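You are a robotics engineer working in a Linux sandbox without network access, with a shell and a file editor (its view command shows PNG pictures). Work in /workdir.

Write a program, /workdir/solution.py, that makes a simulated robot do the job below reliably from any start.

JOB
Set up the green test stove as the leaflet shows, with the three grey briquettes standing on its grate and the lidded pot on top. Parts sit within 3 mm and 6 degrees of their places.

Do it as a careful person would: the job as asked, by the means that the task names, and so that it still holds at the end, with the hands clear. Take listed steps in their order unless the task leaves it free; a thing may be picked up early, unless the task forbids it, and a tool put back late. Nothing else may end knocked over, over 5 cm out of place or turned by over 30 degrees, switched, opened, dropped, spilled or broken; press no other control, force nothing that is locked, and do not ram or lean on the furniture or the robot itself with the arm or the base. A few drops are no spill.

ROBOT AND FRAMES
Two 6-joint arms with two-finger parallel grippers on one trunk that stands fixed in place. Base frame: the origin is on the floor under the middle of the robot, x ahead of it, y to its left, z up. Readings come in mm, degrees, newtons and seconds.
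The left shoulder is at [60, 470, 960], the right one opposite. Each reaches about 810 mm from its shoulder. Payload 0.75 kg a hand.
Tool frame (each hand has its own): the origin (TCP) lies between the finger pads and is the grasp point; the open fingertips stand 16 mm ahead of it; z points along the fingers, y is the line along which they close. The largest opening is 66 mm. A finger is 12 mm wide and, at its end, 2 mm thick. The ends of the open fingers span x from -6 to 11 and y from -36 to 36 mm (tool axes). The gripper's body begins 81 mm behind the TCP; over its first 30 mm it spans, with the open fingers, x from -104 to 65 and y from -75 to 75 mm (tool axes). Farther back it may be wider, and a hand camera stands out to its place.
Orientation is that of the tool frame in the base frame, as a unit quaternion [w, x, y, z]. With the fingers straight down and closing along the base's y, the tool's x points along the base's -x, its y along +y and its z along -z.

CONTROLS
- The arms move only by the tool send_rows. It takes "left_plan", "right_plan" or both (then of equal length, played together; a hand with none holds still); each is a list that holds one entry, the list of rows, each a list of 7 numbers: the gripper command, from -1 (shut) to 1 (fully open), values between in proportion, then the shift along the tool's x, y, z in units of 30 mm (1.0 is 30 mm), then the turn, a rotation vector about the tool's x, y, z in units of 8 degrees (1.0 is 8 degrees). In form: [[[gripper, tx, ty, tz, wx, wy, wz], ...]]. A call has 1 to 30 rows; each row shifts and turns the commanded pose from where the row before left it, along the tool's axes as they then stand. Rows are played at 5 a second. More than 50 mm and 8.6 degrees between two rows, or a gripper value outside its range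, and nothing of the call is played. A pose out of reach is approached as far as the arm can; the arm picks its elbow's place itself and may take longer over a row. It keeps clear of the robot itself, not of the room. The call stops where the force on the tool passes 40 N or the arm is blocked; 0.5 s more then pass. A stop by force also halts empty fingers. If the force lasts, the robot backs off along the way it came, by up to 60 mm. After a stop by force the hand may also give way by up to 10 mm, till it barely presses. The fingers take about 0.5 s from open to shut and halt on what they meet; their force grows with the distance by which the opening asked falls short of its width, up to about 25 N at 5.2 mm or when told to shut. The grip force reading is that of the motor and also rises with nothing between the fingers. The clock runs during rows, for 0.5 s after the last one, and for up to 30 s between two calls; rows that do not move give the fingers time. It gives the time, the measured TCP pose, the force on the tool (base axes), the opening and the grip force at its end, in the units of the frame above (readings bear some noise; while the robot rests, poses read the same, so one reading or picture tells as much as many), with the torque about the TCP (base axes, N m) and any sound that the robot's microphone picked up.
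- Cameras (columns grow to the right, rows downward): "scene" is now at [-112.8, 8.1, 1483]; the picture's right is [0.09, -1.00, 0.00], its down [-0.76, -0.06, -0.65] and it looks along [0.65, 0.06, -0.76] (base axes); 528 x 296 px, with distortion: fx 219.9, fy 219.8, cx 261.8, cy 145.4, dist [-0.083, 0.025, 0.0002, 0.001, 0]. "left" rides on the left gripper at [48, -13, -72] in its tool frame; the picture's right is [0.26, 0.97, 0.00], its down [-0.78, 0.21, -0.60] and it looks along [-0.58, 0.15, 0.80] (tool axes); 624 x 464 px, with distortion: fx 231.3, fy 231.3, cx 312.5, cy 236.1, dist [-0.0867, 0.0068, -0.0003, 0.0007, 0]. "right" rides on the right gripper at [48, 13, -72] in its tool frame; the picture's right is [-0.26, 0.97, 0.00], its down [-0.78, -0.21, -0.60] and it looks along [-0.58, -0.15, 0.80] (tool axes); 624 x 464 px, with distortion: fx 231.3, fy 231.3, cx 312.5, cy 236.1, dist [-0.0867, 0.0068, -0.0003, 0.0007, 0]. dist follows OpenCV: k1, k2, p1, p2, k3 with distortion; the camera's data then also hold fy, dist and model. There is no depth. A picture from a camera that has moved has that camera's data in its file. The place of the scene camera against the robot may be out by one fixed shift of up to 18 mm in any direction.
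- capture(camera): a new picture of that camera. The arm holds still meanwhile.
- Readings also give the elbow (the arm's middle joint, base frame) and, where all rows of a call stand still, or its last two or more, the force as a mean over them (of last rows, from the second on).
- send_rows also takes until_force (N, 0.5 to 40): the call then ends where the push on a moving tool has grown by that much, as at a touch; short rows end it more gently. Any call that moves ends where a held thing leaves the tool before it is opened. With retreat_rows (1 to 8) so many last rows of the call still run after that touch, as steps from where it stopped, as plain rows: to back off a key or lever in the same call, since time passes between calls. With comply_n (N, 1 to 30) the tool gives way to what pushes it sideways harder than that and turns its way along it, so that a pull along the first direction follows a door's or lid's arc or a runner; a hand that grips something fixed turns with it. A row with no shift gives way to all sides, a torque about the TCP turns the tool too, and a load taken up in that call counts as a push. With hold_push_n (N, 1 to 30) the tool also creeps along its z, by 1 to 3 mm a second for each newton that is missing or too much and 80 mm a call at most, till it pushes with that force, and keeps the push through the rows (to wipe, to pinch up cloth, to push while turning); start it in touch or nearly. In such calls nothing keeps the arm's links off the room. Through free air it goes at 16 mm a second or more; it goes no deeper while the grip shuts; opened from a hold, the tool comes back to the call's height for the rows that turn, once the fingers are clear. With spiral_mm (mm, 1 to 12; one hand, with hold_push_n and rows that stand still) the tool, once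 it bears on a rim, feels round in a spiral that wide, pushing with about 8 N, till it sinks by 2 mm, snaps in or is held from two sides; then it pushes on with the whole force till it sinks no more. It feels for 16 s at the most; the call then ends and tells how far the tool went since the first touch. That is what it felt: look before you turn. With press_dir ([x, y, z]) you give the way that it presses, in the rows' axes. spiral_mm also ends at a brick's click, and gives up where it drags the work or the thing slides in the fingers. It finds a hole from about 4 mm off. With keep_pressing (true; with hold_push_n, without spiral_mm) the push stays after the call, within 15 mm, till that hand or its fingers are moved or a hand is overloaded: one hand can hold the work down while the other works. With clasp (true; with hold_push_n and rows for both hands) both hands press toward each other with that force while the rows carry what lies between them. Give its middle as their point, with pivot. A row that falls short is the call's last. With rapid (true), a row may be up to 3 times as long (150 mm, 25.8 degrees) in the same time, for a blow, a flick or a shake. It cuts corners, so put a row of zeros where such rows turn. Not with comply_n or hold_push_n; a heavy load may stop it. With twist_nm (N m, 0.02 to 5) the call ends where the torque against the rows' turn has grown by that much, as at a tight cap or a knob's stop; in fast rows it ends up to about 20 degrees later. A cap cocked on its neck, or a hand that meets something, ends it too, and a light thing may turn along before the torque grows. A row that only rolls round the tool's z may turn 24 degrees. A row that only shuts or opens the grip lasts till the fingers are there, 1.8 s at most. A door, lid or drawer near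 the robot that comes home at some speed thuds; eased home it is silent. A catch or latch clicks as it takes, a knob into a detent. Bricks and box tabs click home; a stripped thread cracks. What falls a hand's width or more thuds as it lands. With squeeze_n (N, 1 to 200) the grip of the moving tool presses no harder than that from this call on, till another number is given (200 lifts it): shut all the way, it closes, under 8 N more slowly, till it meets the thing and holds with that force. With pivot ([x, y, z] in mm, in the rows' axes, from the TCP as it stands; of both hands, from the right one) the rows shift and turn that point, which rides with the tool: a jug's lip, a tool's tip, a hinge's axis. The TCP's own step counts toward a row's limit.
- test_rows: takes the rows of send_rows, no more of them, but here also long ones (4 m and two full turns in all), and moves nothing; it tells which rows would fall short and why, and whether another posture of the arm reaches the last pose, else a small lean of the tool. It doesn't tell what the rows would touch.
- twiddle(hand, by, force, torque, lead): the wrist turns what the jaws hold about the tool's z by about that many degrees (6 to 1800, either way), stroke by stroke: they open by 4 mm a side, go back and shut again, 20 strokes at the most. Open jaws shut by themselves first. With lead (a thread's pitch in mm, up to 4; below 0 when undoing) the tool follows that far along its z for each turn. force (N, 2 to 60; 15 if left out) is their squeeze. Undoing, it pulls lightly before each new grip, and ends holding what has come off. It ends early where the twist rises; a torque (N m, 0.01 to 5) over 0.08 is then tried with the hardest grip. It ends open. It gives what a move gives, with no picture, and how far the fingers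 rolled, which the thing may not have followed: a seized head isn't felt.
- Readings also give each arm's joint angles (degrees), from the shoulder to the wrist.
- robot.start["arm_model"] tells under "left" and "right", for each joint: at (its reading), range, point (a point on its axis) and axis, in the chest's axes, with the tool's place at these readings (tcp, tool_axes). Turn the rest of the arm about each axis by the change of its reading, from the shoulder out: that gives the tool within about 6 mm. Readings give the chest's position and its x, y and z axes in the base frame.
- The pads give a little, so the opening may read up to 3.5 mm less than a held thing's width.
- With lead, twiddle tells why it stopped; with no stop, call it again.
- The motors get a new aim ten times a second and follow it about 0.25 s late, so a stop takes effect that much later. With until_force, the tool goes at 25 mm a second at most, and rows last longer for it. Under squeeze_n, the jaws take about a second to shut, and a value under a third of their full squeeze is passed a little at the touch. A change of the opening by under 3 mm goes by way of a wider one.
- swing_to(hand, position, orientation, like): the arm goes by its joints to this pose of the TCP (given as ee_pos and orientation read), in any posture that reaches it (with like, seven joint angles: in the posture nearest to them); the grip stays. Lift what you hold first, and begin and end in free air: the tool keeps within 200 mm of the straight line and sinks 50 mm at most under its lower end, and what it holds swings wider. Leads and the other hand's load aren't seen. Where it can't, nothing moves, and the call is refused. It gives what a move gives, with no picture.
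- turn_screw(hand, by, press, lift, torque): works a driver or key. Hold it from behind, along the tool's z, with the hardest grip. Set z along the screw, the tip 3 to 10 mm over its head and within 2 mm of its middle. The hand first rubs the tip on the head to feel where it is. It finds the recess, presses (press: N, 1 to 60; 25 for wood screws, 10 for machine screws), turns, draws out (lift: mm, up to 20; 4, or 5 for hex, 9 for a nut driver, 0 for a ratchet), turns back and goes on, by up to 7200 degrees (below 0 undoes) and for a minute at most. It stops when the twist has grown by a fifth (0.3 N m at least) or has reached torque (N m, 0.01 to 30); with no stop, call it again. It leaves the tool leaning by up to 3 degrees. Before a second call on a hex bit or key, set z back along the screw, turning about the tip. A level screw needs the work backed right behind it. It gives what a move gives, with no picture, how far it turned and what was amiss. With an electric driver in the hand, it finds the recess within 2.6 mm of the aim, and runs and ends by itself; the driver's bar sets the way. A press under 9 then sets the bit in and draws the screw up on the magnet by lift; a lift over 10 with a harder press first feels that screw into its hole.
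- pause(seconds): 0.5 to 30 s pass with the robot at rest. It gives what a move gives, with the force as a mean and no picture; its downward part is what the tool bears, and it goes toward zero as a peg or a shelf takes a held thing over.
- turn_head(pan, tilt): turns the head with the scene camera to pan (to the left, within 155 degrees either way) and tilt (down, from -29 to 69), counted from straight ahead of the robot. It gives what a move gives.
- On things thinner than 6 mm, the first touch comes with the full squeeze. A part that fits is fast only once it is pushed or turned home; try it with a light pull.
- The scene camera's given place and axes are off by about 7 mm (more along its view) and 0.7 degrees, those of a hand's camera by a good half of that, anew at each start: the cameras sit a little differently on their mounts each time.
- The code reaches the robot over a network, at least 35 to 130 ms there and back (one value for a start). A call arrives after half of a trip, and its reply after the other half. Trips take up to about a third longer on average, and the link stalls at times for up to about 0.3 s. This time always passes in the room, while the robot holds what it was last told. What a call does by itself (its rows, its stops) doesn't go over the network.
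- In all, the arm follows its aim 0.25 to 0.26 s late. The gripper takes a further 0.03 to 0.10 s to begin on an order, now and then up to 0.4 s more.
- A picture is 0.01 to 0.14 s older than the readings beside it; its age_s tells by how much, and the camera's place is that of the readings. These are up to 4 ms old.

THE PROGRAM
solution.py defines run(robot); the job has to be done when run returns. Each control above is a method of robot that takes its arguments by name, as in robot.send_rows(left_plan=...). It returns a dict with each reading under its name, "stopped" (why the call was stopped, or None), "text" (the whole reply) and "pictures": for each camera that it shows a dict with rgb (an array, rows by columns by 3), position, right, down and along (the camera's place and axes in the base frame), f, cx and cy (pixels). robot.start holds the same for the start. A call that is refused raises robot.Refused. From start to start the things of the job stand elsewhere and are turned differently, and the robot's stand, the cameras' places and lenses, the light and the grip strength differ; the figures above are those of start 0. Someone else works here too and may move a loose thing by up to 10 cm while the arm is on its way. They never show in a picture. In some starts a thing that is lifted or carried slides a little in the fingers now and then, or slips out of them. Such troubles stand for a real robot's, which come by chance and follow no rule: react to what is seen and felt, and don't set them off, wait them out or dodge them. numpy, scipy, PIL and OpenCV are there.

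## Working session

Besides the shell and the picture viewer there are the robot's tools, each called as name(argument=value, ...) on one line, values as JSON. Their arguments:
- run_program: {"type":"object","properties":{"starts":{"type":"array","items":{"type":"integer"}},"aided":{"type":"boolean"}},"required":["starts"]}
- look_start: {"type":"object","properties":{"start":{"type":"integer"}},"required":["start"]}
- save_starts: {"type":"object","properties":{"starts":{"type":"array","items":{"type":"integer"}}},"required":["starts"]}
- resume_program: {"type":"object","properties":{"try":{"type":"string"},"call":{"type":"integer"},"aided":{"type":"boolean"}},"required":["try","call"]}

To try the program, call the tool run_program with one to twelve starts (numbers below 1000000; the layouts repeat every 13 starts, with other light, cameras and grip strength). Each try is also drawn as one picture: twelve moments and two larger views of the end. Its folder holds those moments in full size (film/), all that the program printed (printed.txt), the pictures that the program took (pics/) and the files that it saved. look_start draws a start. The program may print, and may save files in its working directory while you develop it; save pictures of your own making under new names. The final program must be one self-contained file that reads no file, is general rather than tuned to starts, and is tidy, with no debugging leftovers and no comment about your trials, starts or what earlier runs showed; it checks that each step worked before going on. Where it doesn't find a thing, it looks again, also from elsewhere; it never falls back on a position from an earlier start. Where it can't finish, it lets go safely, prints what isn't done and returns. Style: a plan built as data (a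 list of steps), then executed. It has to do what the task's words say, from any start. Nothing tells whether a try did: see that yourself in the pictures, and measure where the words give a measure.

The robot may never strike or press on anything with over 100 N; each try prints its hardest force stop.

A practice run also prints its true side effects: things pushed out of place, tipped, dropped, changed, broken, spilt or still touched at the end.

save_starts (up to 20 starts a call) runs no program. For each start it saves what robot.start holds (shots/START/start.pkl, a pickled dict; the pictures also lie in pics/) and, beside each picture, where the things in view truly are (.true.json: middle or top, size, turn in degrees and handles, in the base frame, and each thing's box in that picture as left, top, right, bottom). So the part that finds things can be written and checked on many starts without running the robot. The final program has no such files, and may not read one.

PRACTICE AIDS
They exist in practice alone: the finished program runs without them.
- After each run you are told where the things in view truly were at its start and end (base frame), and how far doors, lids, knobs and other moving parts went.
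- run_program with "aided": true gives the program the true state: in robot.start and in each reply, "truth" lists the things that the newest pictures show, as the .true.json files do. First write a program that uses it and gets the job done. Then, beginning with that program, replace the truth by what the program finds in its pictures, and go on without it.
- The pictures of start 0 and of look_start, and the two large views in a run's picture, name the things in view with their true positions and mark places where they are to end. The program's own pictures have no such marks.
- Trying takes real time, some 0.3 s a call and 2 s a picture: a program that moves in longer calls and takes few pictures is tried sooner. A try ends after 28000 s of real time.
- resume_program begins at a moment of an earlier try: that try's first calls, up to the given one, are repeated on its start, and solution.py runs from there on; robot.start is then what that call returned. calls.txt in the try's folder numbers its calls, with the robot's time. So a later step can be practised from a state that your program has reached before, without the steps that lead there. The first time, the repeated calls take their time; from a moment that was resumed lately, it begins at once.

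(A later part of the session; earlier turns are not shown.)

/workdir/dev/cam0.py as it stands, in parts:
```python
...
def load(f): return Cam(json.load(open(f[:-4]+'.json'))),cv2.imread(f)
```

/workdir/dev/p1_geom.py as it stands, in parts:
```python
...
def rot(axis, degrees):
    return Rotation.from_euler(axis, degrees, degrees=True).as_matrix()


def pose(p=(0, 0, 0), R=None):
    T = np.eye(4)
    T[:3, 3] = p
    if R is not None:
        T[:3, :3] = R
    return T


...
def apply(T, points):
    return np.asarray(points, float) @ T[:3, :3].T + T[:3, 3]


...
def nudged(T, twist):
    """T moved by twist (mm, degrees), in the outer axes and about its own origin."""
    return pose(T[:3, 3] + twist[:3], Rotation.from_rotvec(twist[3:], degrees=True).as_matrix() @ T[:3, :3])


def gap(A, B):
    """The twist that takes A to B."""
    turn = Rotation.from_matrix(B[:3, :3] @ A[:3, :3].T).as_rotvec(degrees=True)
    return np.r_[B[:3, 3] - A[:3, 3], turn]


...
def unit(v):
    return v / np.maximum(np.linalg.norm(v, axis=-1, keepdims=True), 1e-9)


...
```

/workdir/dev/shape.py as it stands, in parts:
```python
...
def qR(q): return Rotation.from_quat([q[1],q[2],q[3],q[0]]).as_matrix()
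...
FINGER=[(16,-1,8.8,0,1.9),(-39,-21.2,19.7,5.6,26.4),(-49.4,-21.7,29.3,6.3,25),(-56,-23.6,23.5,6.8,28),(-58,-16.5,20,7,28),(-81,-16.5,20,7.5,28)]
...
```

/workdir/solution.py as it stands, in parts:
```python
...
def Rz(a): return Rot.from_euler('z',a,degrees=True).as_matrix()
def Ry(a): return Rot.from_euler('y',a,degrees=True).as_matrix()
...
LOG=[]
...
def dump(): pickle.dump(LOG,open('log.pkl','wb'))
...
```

View /workdir/pics/m.png

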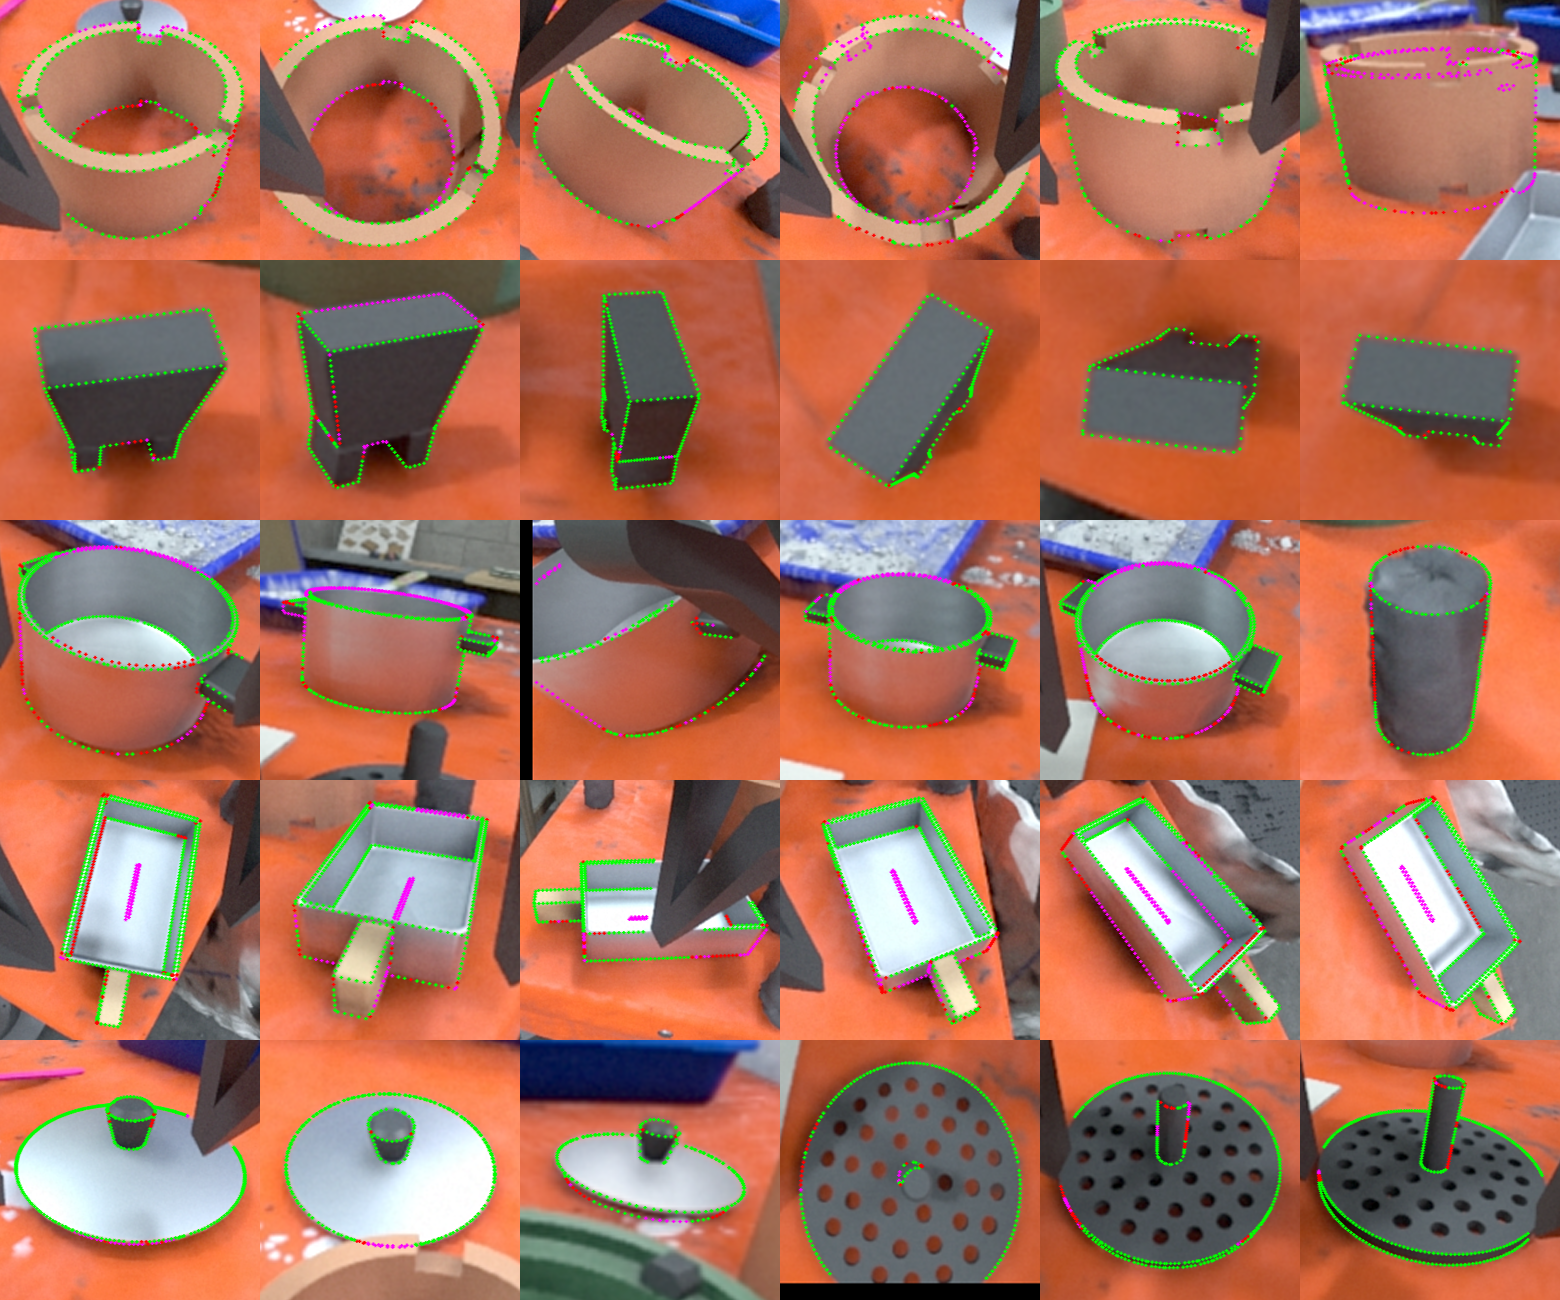

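```bash
cd /workdir
cat > dev/kin.py <<'E'
class Chain:
    def __init__(s,m,chest):
        k=[0,1,3,4,5,6]
        s.at=np.array(m['at'])[k]; s.axis=unit(np.array(m['axis'])[k]); s.point=np.array(m['point'])[k]+chest; s.range=np.array(m['range'])[k]
        s.T0=pose(np.array(m['tcp'])+chest,Rotation.from_matrix(np.array(m['tool_axes']).T).as_matrix())
    def fk(s,q):
        T=np.eye(4); ax=[];pt=[]
        for a,p,d in zip(s.axis,s.point,q-s.at):
            ax.append(T[:3,:3]@a); pt.append(apply(T,p)); R=Rotation.from_rotvec(a*d,degrees=True).as_matrix(); T=T@pose(p-R@p,R)
        T=T@s.T0; ax=np.array(ax);pt=np.array(pt)
        s.ax,s.pt=ax,pt
        return T,np.r_[np.radians(np.cross(ax,T[:3,3]-pt)).T,ax.T]
    def ik(s,T,q):
        q=np.array(q,float)
        for _ in range(20):
            A,J=s.fk(q); e=gap(A,T)
            if abs(e).max()<1e-3: break
            q+=np.linalg.solve(J,e)
        return q
def jq(r,h): return np.array(r[h+'_joint angles'])[[0,1,3,4,5,6]]
def rT(r,h): return pose(r[h+'_ee_pos'],qR(r[h+'_orientation']))
E
cat > dev/s1.py <<'E'
exec(open('dev/shape.py').read()); exec(open('dev/kin.py').read())
S,st=pickle.load(open('runs/006_start0/servo.pkl','rb'))
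for h in('left','right'):
    C=Chain(st['arm_model'][h],np.array([0,0,960.])); T,J=C.fk(np.zeros(6)); print(h,C.ax.round(3).tolist(),C.pt.round(1).tolist(),T.round(2).tolist())
C=Chain(st['arm_model']['left'],np.array([0,0,960.]))
pq=None
for i,d in enumerate(S):
    q=jq(d,'left'); T=rT(d,'left'); q1=C.ik(T,q); l=d['later']; q2=C.ik(rT(l,'left'),q); qc=C.ik(pose(*d['cmd']),q)
    J=C.fk(q)[1]; tau=J[:3].T@np.array(l['left_force'])*57.3/1000+J[3:].T@np.array(l['left_ft_torque'])
    if pq is not None and (i<10 or 20<i<30 or 44<i<54): print(i,'dcmd',(qc-pq).round(1),'q-qc',(q1-qc).round(2),'creep',(q2-q1).round(1),'tau',tau.round(1))
    pq=qc
print(np.array([C.ik(rT(d,'left'),jq(d,'left'))-jq(d,'left') for d in S]).std(0),np.array([C.ik(rT(d,'left'),jq(d,'left'))-jq(d,'left') for d in S]).mean(0))
E
python3 dev/s1.py
```

```text
left [[0.0, 0.0, -1.0], [-0.0, 1.0, 0.0], [-0.0, 1.0, -0.0], [-0.0, -0.0, -1.0], [-0.0, 1.0, 0.0], [-0.0, 0.0, -1.0]] [[60.0, 470.0, 911.9], [60.0, 470.0, 960.0], [119.5, 470.0, 1260.0], [119.6, 470.0, 1460.0], [119.6, 470.0, 1560.0], [119.6, 469.9, 1664.7]] [[1.0, 0.0, -0.0, 119.48], [-0.0, 1.0, -0.0, 469.97], [0.0, 0.0, 1.0, 1759.69], [0.0, 0.0, 0.0, 1.0]]
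right [[0.0, 0.0, 1.0], [0.0, 1.0, 0.0], [0.0, 1.0, 0.0], [0.0, 0.0, 1.0], [0.0, 1.0, -0.0], [-0.0, 0.0, 1.0]] [[60.0, -470.0, 911.9], [60.0, -470.0, 960.0], [119.5, -470.0, 1260.0], [119.5, -470.0, 1460.0], [119.5, -470.0, 1560.0], [119.5, -470.0, 1664.8]] [[1.0, -0.0, -0.0, 119.44], [0.0, 1.0, 0.0, -469.99], [0.0, -0.0, 1.0, 1759.77], [0.0, 0.0, 0.0, 1.0]]
1 dcmd [ -5.5   3.1   0.8   3.6  -3.4 -14.2] q-qc [ 0.31  0.03  0.16 -0.44  0.09  0.57] creep [-0.1  0.1 -0.1  0.   0.  -0.1] tau [ 0.1 -1.9 -1.4 -0.   0.1  0. ]
2 dcmd [ 8.7 -5.2 10.5  0.7 -5.8 10.7] q-qc [-0.33  2.4  -0.5   0.04  0.38 -0.69] creep [ 0.1 -0.2  0.3 -0.  -0.1  0.1] tau [-0.5  0.3 -4.  -0.2 -2.4 -0.1]
3 dcmd [-5.8  1.8 -7.7 -4.9  6.6  7.5] q-qc [ 0.2   0.35  0.98  0.21 -0.42 -0.28] creep [-0.1  0.  -0.3 -0.   0.2 -0.1] tau [0.2 1.  4.4 0.2 2.2 0. ]
4 dcmd [  0.    3.7  -3.    2.5  -1.9 -12.7] q-qc [ 0.05  0.18  0.71 -0.36  0.41  0.55] creep [ 0.   0.1 -0.2 -0.   0.   0. ] tau [-0.4  0.6  4.4 -0.2  2.9  0. ]
5 dcmd [ 5.2 -6.5  8.  -3.4 -4.5 14.6] q-qc [-0.24  2.21 -0.17  0.25  0.23 -0.33] creep [ 0.1 -0.1  0.1 -0.1 -0.1  0.2] tau [-0.4  0.4 -3.7 -0.1 -2.4  0. ]
6 dcmd [  1.7   3.9 -10.3  -5.5  15.3   8.2] q-qc [-0.1  -0.    1.06  0.03 -0.75 -0.11] creep [ 0.1  0.2 -0.4 -0.2  0.4  0.3] tau [-0.5  0.9  4.4  0.2  2.4  0. ]
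7 dcmd [ -5.1  -4.3  10.7  -3.8 -21.6  -8.6] q-qc [ 0.21  2.21 -0.23  0.18  0.62  0.44] creep [-0.1 -0.1  0.2 -0.1 -0.2 -0.1] tau [ 0.3  0.9 -3.9 -0.  -2.4  0.1]
8 dcmd [ -5.3   3.4  -7.3  11.6  10.6 -18.2] q-qc [ 0.09 -0.03  0.91  0.17 -0.36 -0.11] creep [-0.   0.1 -0.2  0.1  0.2 -0.2] tau [ 0.3  1.5  4.9  0.1  2.4 -0.1]
9 dcmd [ 5.3 -2.5  2.9  4.9  5.9 12.1] q-qc [-0.32  2.3  -0.25 -0.02 -0.14 -0.72] creep [ 0.1 -0.3  0.3 -0.   0.   0.5] tau [-0.2  0.  -4.7  0.1 -3.3  0. ]
21 dcmd [ 2.5 -0.3  1.1 -2.7  0.4  4.6] q-qc [-0.29  0.32 -0.16  0.23 -0.11 -0.19] creep [ 0.   0.   0.1 -0.1  0.1  0.1] tau [-0.6 -2.3 -2.1 -0.1 -0.7  0. ]
22 dcmd [-0.8 -1.6  2.2 -2.1 -4.2  3.6] q-qc [ 0.25  1.95 -0.45  0.15  0.74 -0.18] creep [-0.  -0.1  0.2 -0.2 -0.2  0.2] tau [ 0.7  0.2 -3.5  0.3 -2.   0. ]
23 dcmd [ 1.  -1.3  1.2  1.5  1.6 -0.9] q-qc [-0.26  2.03  0.17 -0.15 -0.65  0.08] creep [ 0.1 -0.   0.  -0.1  0.2  0.2] tau [-0.5  0.6 -3.9 -0.3 -3.1 -0. ]
24 dcmd [-0.1  5.1 -5.  -1.1  1.6 -0.3] q-qc [-0.01 -0.11  1.1   0.39 -0.35 -0.18] creep [-0.1  0.3 -0.3  0.  -0.  -0.1] tau [-0.1  0.4  4.2  0.2  2.3  0.1]
25 dcmd [-1.9 -1.8  1.6  5.4 -0.7 -5.8] q-qc [ 0.21  1.87  0.24 -0.51 -0.21  0.26] creep [-0.  -0.   0.1  0.   0.  -0. ] tau [ 0.3  0.3 -3.9  0.1 -2.4 -0. ]
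26 dcmd [ 0.4  0.3  0.1 -1.6 -1.2 -1.5] q-qc [-0.2   1.58  0.3   0.26 -0.02  0.33] creep [-0. -0.  0.  0. -0. -0.] tau [-0.4 -0.5 -4.2  0.  -2.2  0.1]
27 dcmd [ 0.  -1.7 -1.3  1.2  3.7  2.9] q-qc [-0.04  2.17  0.83 -0.29 -0.45 -0.22] creep [ 0.  -0.2 -0.   0.1  0.   0.1] tau [-0.5  2.7  0.5 -0.3 -0.9 -0.1]
28 dcmd [-0.6  0.5  0.4 -3.2 -2.3  1.4] q-qc [ 0.14  1.53  0.33  0.22  0.56 -0.05] creep [-0.   0.   0.  -0.1 -0.4 -0.1] tau [ 0.   0.8 -1.1  0.2 -0.6  0.1]
29 dcmd [ 1.   3.5 -2.6  0.5  3.4  2.2] q-qc [-0.29  0.03  0.79  0.03 -0.28 -0.46] creep [ 0.1  0.1 -0.1  0.   0.1  0.2] tau [-0.3  0.3  3.2 -0.   1.8  0. ]
45 dcmd [-0.4  0.5 -0.7 -0.3 -0.1 -0.8] q-qc [ 0.17  0.34  0.82  0.05 -0.17  0.24] creep [-0.   0.1 -0.2  0.   0.1 -0. ] tau [0.2 1.3 4.3 0.1 2.1 0.1]
46 dcmd [ 0.9 -0.6  1.1 -0.2 -1.3  2.4] q-qc [-0.15  1.03 -0.14 -0.03  0.35  0.1 ] creep [-0.  -0.   0.1  0.1 -0.1 -0.1] tau [-0.8 -1.3 -2.7 -0.3 -1.  -0. ]
47 dcmd [-0.2  0.6 -0.3  0.5  0.5 -1.2] q-qc [ 0.01  0.35  0.29  0.02 -0.08 -0.08] creep [ 0.1  0.  -0.1 -0.1  0.2  0.1] tau [ 0.2 -0.   1.7 -0.   0.8 -0.1]
48 dcmd [ 0.2 -1.2  1.1 -0.9 -0.8 -0. ] q-qc [-0.12  1.57 -0.33  0.23  0.55 -0.09] creep [ 0.   0.   0.  -0.1  0.1  0.1] tau [-0.3 -0.5 -3.3  0.  -1.7  0. ]
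49 dcmd [ 0.2  0.3 -1.  -0.3  1.6  1.2] q-qc [-0.05  1.23  0.71 -0.1  -0.32 -0.19] creep [ 0.1  0.  -0.1 -0.1  0.1  0.1] tau [-0.1  2.4  3.   0.1  0.7  0. ]
50 dcmd [-0.8 -0.  -0.3  1.2 -0.5 -3.5] q-qc [ 0.13  1.25  0.35 -0.13  0.37  0.27] creep [-0.1 -0.  -0.   0.1 -0.1 -0.1] tau [ 1.2  1.9  3.1  0.3  1.1 -0. ]
51 dcmd [ 0.6  0.2 -0.1 -0.3  0.1  2.8] q-qc [-0.31  1.1   0.29  0.25  0.24 -0.33] creep [ 0.1  0.   0.  -0.  -0.   0.2] tau [-0.5 -0.  -1.2 -0.  -0.5  0. ]
52 dcmd [-0.1  0.4 -1.1 -0.1  0.9 -0.2] q-qc [-0.02  0.66  0.81  0.24 -0.22  0.08] creep [ 0.   0.  -0.1 -0.1 -0.   0. ] tau [0.2 1.6 3.8 0.1 1.6 0. ]
53 dcmd [ 0.2 -0.7  1.4 -0.3 -0.5 -0. ] q-qc [-0.18  1.42 -0.02  0.21  0.19  0.07] creep [ 0.  -0.   0.1 -0.  -0.1  0. ] tau [-0.  -0.5 -3.2  0.2 -1.6  0.1]
[0.04 0.04 0.06 0.06 0.08 0.08] [-0.01 -0.01  0.01  0.01 -0.01 -0.02]
```

```bash
cd /workdir
cat > dev/p4_kin.py <<'E'


# ---------------------------------------------------------------- the arm's geometry

UPPER, CRANK, FORE, WRIST = 300.0, 59.5, 300.0, 199.7
SHOULDER = {"left": np.array([60.0, 470.0, 960.0]), "right": np.array([60.0, -470.0, 960.0])}
JOINT_SIGN = {"left": np.array([-1, 1, 1, -1, 1, -1]), "right": np.ones(6)}
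JOINT_LOW = np.array([-170, -95, 26, -150, 14, -170])
JOINT_HIGH = np.array([170, 67, 165, 150, 120, 170])


def turns(axis, degrees):
    """Rotation matrices about y or z for an array of angles."""
    c, s = np.cos(np.radians(degrees)), np.sin(np.radians(degrees))
    o, i = np.zeros_like(c), np.ones_like(c)
    rows = [[c, -s, o], [s, c, o], [o, o, i]] if axis == "z" else [[c, o, s], [o, i, o], [-s, o, c]]
    return np.moveaxis(np.array(rows), (0, 1), (-2, -1))


def links(side, q):
    """The frames after each joint, the last of them at the TCP."""
    T, frames = pose(SHOULDER[side]), []
    for axis, angle, offset in zip("zyyzyz", q, [(0, 0, 0), (0, 0, 0), (CRANK, 0, UPPER), (0, 0, FORE), (0, 0, 0), (0, 0, WRIST)]):
        T = T @ pose(offset, turns(axis, angle))
        frames.append(T)
    return frames


def joints(side, T):
    """The joint angles (elbow up) for a pose or a stack of poses; NaN where it is out of reach."""
    R = T[..., :3, :3]
    w = T[..., :3, 3] - WRIST * R[..., :, 2] - SHOULDER[side]
    out, upper, crank = np.hypot(w[..., 0], w[..., 1]), math.hypot(UPPER, CRANK), math.atan2(CRANK, UPPER)
    cos = (out ** 2 + w[..., 2] ** 2 - upper ** 2 - FORE ** 2) / (2 * upper * FORE)
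    bend = np.arccos(np.where(np.abs(cos) <= 1, cos, np.nan))
    lean = np.arctan2(out, w[..., 2]) - np.arctan2(FORE * np.sin(bend), upper + FORE * np.cos(bend))
    q1, q2, q3 = np.degrees([np.arctan2(w[..., 1], w[..., 0]), lean - crank, bend + crank])
    W = np.swapaxes(turns("z", q1) @ turns("y", q2 + q3), -1, -2) @ R
    wrist = np.degrees([np.arctan2(W[..., 1, 2], W[..., 0, 2]), np.arccos(np.clip(W[..., 2, 2], -1, 1)),
                        np.arctan2(W[..., 2, 1], -W[..., 2, 0])])
    return np.stack([q1, q2, q3, *wrist], -1)


def reachable(q):
    return ((q > JOINT_LOW) & (q < JOINT_HIGH)).all(-1)


def pointing(heading, pitch=0.0):
    """Fingers down, then leant by pitch so that they point toward the heading; they close across it."""
    return rot("z", heading) @ rot("y", -pitch) @ np.diag([-1.0, 1.0, -1.0])
E
cat > dev/e4.py <<'E'
import pickle
def quat(R):
    x,y,z,w=Rotation.from_matrix(R).as_quat(); return [float(w),float(x),float(y),float(z)]
def run(robot):
    S=np.array([t['centre'] for t in robot.start['truth'] if 'stove body' in t['name']][0])
    rng=np.random.default_rng(1); LOG=[]
    def sw(h,T):
        return robot.swing_to(hand=h,position=T[:3,3].tolist(),orientation=quat(T[:3,:3]))
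    park={'left':pose((220,330,1090),pointing(-40,10)),'right':pose((260,-420,1060),pointing(20,10))}
    for h in park: sw(h,park[h])
    for h,sg in (('left',1),('right',-1)):
        az=np.degrees(np.arctan2(*(S-SHOULDER[h])[1::-1])); Ts=[]
        while len(Ts)<20:
            R=pointing(az+rng.uniform(-150,150),rng.uniform(-25,50))@rot('x',rng.uniform(-15,15))
            p=S+[0,0,25]-R@unit(np.array([-48+rng.uniform(0,35),13*sg,72]))*rng.uniform(110,190)
            T=pose(p,R); q=joints(h,T)
            if reachable(q) and p[2]>915 and p[1]<S[1]+90 and apply(T,(60,0,-80))[2]>900 and apply(T,(0,0,-200))[1]<S[1]+170: Ts.append((q[5],T))
        Ts=[T for _,T in sorted(Ts,key=lambda a:a[0])]
        R=pointing(az,25 if h=='left' else 45); T0=pose(S+[0,0,25]-R@unit(np.array([-35,13*sg,72]))*130,R)
        Ts+=[T0]+[nudged(T0,rng.normal(size=6)*[6,6,6,1.5,1.5,1.5]) for _ in range(7)]
        for T in Ts:
            try: r=dict(sw(h,T))
            except robot.Refused as e: print('refused',joints(h,T).round()); continue
            r2=dict(robot.pause(seconds=0.5)); c=robot.capture(camera=h)
            LOG.append(dict(h=h,cmd=T,first=r,state=r2,pic=c['pictures'][h],truth=c['truth']))
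            if r['stopped']: print(r['stopped'])
        sw(h,park[h])
    robot.turn_head(pan=0,tilt=50); c=robot.capture(camera='scene')
    pickle.dump((LOG,dict(robot.start),dict(c)),open('log.pkl','wb'))
E
cat dev/p1_geom.py dev/p4_kin.py dev/e4.py > solution.py; python3 - <<'E'
exec(open('dev/shape.py').read()); exec(open('dev/kin.py').read()); exec(open('dev/p4_kin.py').read())
for s in (0,3,8,11):
    d=pickle.load(open(f'shots/{s}/start.pkl','rb'))
    for h in('left','right'): print(joints(h,rT(d,h))-jq(d,h)*JOINT_SIGN[h], gap(links(h,jq(d,h)*JOINT_SIGN[h])[-1],rT(d,h)))
E
```

```text
Traceback (most recent call last):
  File "<stdin>", line 1, in <module>
  File "<string>", line 1, in <module>
  File "<string>", line 3, in <module>
FileNotFoundError: [Errno 2] No such file or directory: '/workdir/p1_geom.py'
```

run_program(starts=[0,1,3], aided=true)

```text
start 0: the program ran to its end; ended at 143 s after 174 calls; force stops 0; side effects: none; picture: runs/007_start0/film.png
truly, at the start (base frame, mm): silver ash pan middle [356.0, -276.0, 764.0], turned -71.0 degrees; black grate middle [460.0, 277.0, 774.0], turned -84.0 degrees; grey test briquette middle [315.0, -77.0, 783.0], turned -48.0 degrees; grey test briquette middle [488.0, -237.0, 783.0], turned -95.0 degrees; grey test briquette middle [478.0, -309.0, 783.0], turned -4.0 degrees; clay fire ring middle [480.0, -114.0, 787.0], turned -103.0 degrees; black pot rest middle [350.0, 305.0, 770.0], turned -124.0 degrees; black pot rest middle [286.0, 317.0, 770.0], turned -10.0 degrees; black pot rest middle [313.0, 144.0, 770.0], turned 102.0 degrees; silver test pot middle [638.0, 344.0, 780.0], turned 84.0 degrees; silver pot lid middle [653.0, -114.0, 768.0], turned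 -86.0 degrees; green stove body middle [450.0, 100.0, 785.0], turned -45.0 degrees; pink serving spoon middle [647.0, 37.0, 757.0], turned 166.0 degrees
truly, at the end (base frame, mm): silver ash pan middle [356.0, -276.0, 764.0], turned -71.0 degrees; black grate middle [460.0, 277.0, 774.0], turned -84.0 degrees; grey test briquette middle [315.0, -77.0, 783.0], turned -48.0 degrees; grey test briquette middle [488.0, -237.0, 783.0], turned -95.0 degrees; grey test briquette middle [478.0, -309.0, 783.0], turned -4.0 degrees; clay fire ring middle [480.0, -114.0, 787.0], turned -103.0 degrees; black pot rest middle [350.0, 305.0, 770.0], turned -124.0 degrees; black pot rest middle [286.0, 317.0, 770.0], turned -10.0 degrees; black pot rest middle [313.0, 144.0, 770.0], turned 102.0 degrees; silver test pot middle [638.0, 344.0, 780.0], turned 84.0 degrees; silver pot lid middle [653.0, -114.0, 768.0], turned -86.0 degrees; stove leaflet middle [424.0, 565.0, 883.0], turned -90.0 degrees; green stove body middle [450.0, 100.0, 785.0], turned -45.0 degrees

start 1: the program ran to its end; ended at 149 s after 174 calls; force stops 0; side effects: none; picture: runs/007_start1/film.png
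truly, at the start (base frame, mm): silver ash pan middle [348.0, -209.0, 764.0], turned -10.0 degrees; black grate middle [461.0, 280.0, 774.0], turned -93.0 degrees; grey test briquette middle [468.0, -232.0, 783.0], turned -107.0 degrees; grey test briquette middle [322.0, -74.0, 783.0], turned 137.0 degrees; grey test briquette middle [480.0, -294.0, 783.0], turned -17.0 degrees; clay fire ring middle [476.0, -92.0, 787.0], turned -89.0 degrees; black pot rest middle [346.0, 279.0, 770.0], turned -142.0 degrees; black pot rest middle [286.0, 275.0, 770.0], turned -52.0 degrees; black pot rest middle [300.0, 163.0, 770.0], turned 26.0 degrees; silver test pot middle [622.0, 289.0, 780.0], turned 5.0 degrees; silver pot lid middle [627.0, -99.0, 768.0], turned -97.0 degrees; green stove body middle [450.0, 100.0, 785.0], turned -45.0 degrees; pink serving spoon middle [647.0, 37.0, 757.0], turned 166.0 degrees
truly, at the end (base frame, mm): silver ash pan middle [348.0, -209.0, 764.0], turned -10.0 degrees; black grate middle [461.0, 280.0, 774.0], turned -93.0 degrees; grey test briquette middle [468.0, -232.0, 783.0], turned -107.0 degrees; grey test briquette middle [322.0, -74.0, 783.0], turned 137.0 degrees; grey test briquette middle [480.0, -294.0, 783.0], turned -17.0 degrees; clay fire ring middle [476.0, -92.0, 787.0], turned -89.0 degrees; black pot rest middle [346.0, 279.0, 770.0], turned -142.0 degrees; black pot rest middle [286.0, 275.0, 770.0], turned -52.0 degrees; black pot rest middle [300.0, 163.0, 770.0], turned 26.0 degrees; silver test pot middle [622.0, 289.0, 780.0], turned 5.0 degrees; silver pot lid middle [627.0, -99.0, 768.0], turned -97.0 degrees; stove leaflet middle [424.0, 565.0, 883.0], turned -90.0 degrees; green stove body middle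 [450.0, 100.0, 785.0], turned -45.0 degrees

start 3: the program ran to its end; ended at 159 s after 174 calls; force stops 0; side effects: none; picture: runs/007_start3/film.png
truly, at the start (base frame, mm): silver ash pan middle [281.0, -233.0, 764.0], turned 8.0 degrees; black grate middle [387.0, 275.0, 774.0], turned -96.0 degrees; grey test briquette middle [363.0, -231.0, 783.0], turned 91.0 degrees; grey test briquette middle [441.0, -189.0, 783.0], turned -95.0 degrees; grey test briquette middle [465.0, -260.0, 783.0], turned 40.0 degrees; clay fire ring middle [420.0, -90.0, 787.0], turned -90.0 degrees; black pot rest middle [257.0, 37.0, 770.0], turned -177.0 degrees; black pot rest middle [280.0, 286.0, 770.0], turned -85.0 degrees; black pot rest middle [281.0, -61.0, 770.0], turned -1.0 degrees; silver test pot middle [566.0, 284.0, 780.0], turned 2.0 degrees; silver pot lid middle [600.0, -96.0, 768.0], turned 174.0 degrees; green stove body middle [400.0, 100.0, 785.0], turned -45.0 degrees; pink serving spoon middle [597.0, 38.0, 757.0], turned 166.0 degrees
truly, at the end (base frame, mm): silver ash pan middle [281.0, -233.0, 764.0], turned 8.0 degrees; black grate middle [387.0, 275.0, 774.0], turned -96.0 degrees; grey test briquette middle [363.0, -231.0, 783.0], turned 91.0 degrees; grey test briquette middle [441.0, -189.0, 783.0], turned -95.0 degrees; grey test briquette middle [465.0, -260.0, 783.0], turned 40.0 degrees; clay fire ring middle [420.0, -90.0, 787.0], turned -90.0 degrees; black pot rest middle [257.0, 37.0, 770.0], turned -177.0 degrees; black pot rest middle [280.0, 286.0, 770.0], turned -85.0 degrees; black pot rest middle [281.0, -61.0, 770.0], turned -1.0 degrees; silver test pot middle [566.0, 284.0, 780.0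], turned 2.0 degrees; silver pot lid middle [600.0, -96.0, 768.0], turned 174.0 degrees; stove leaflet middle [373.0, 565.0, 883.0], turned -90.0 degrees; green stove body middle [400.0, 100.0, 785.0], turned -45.0 degrees
```

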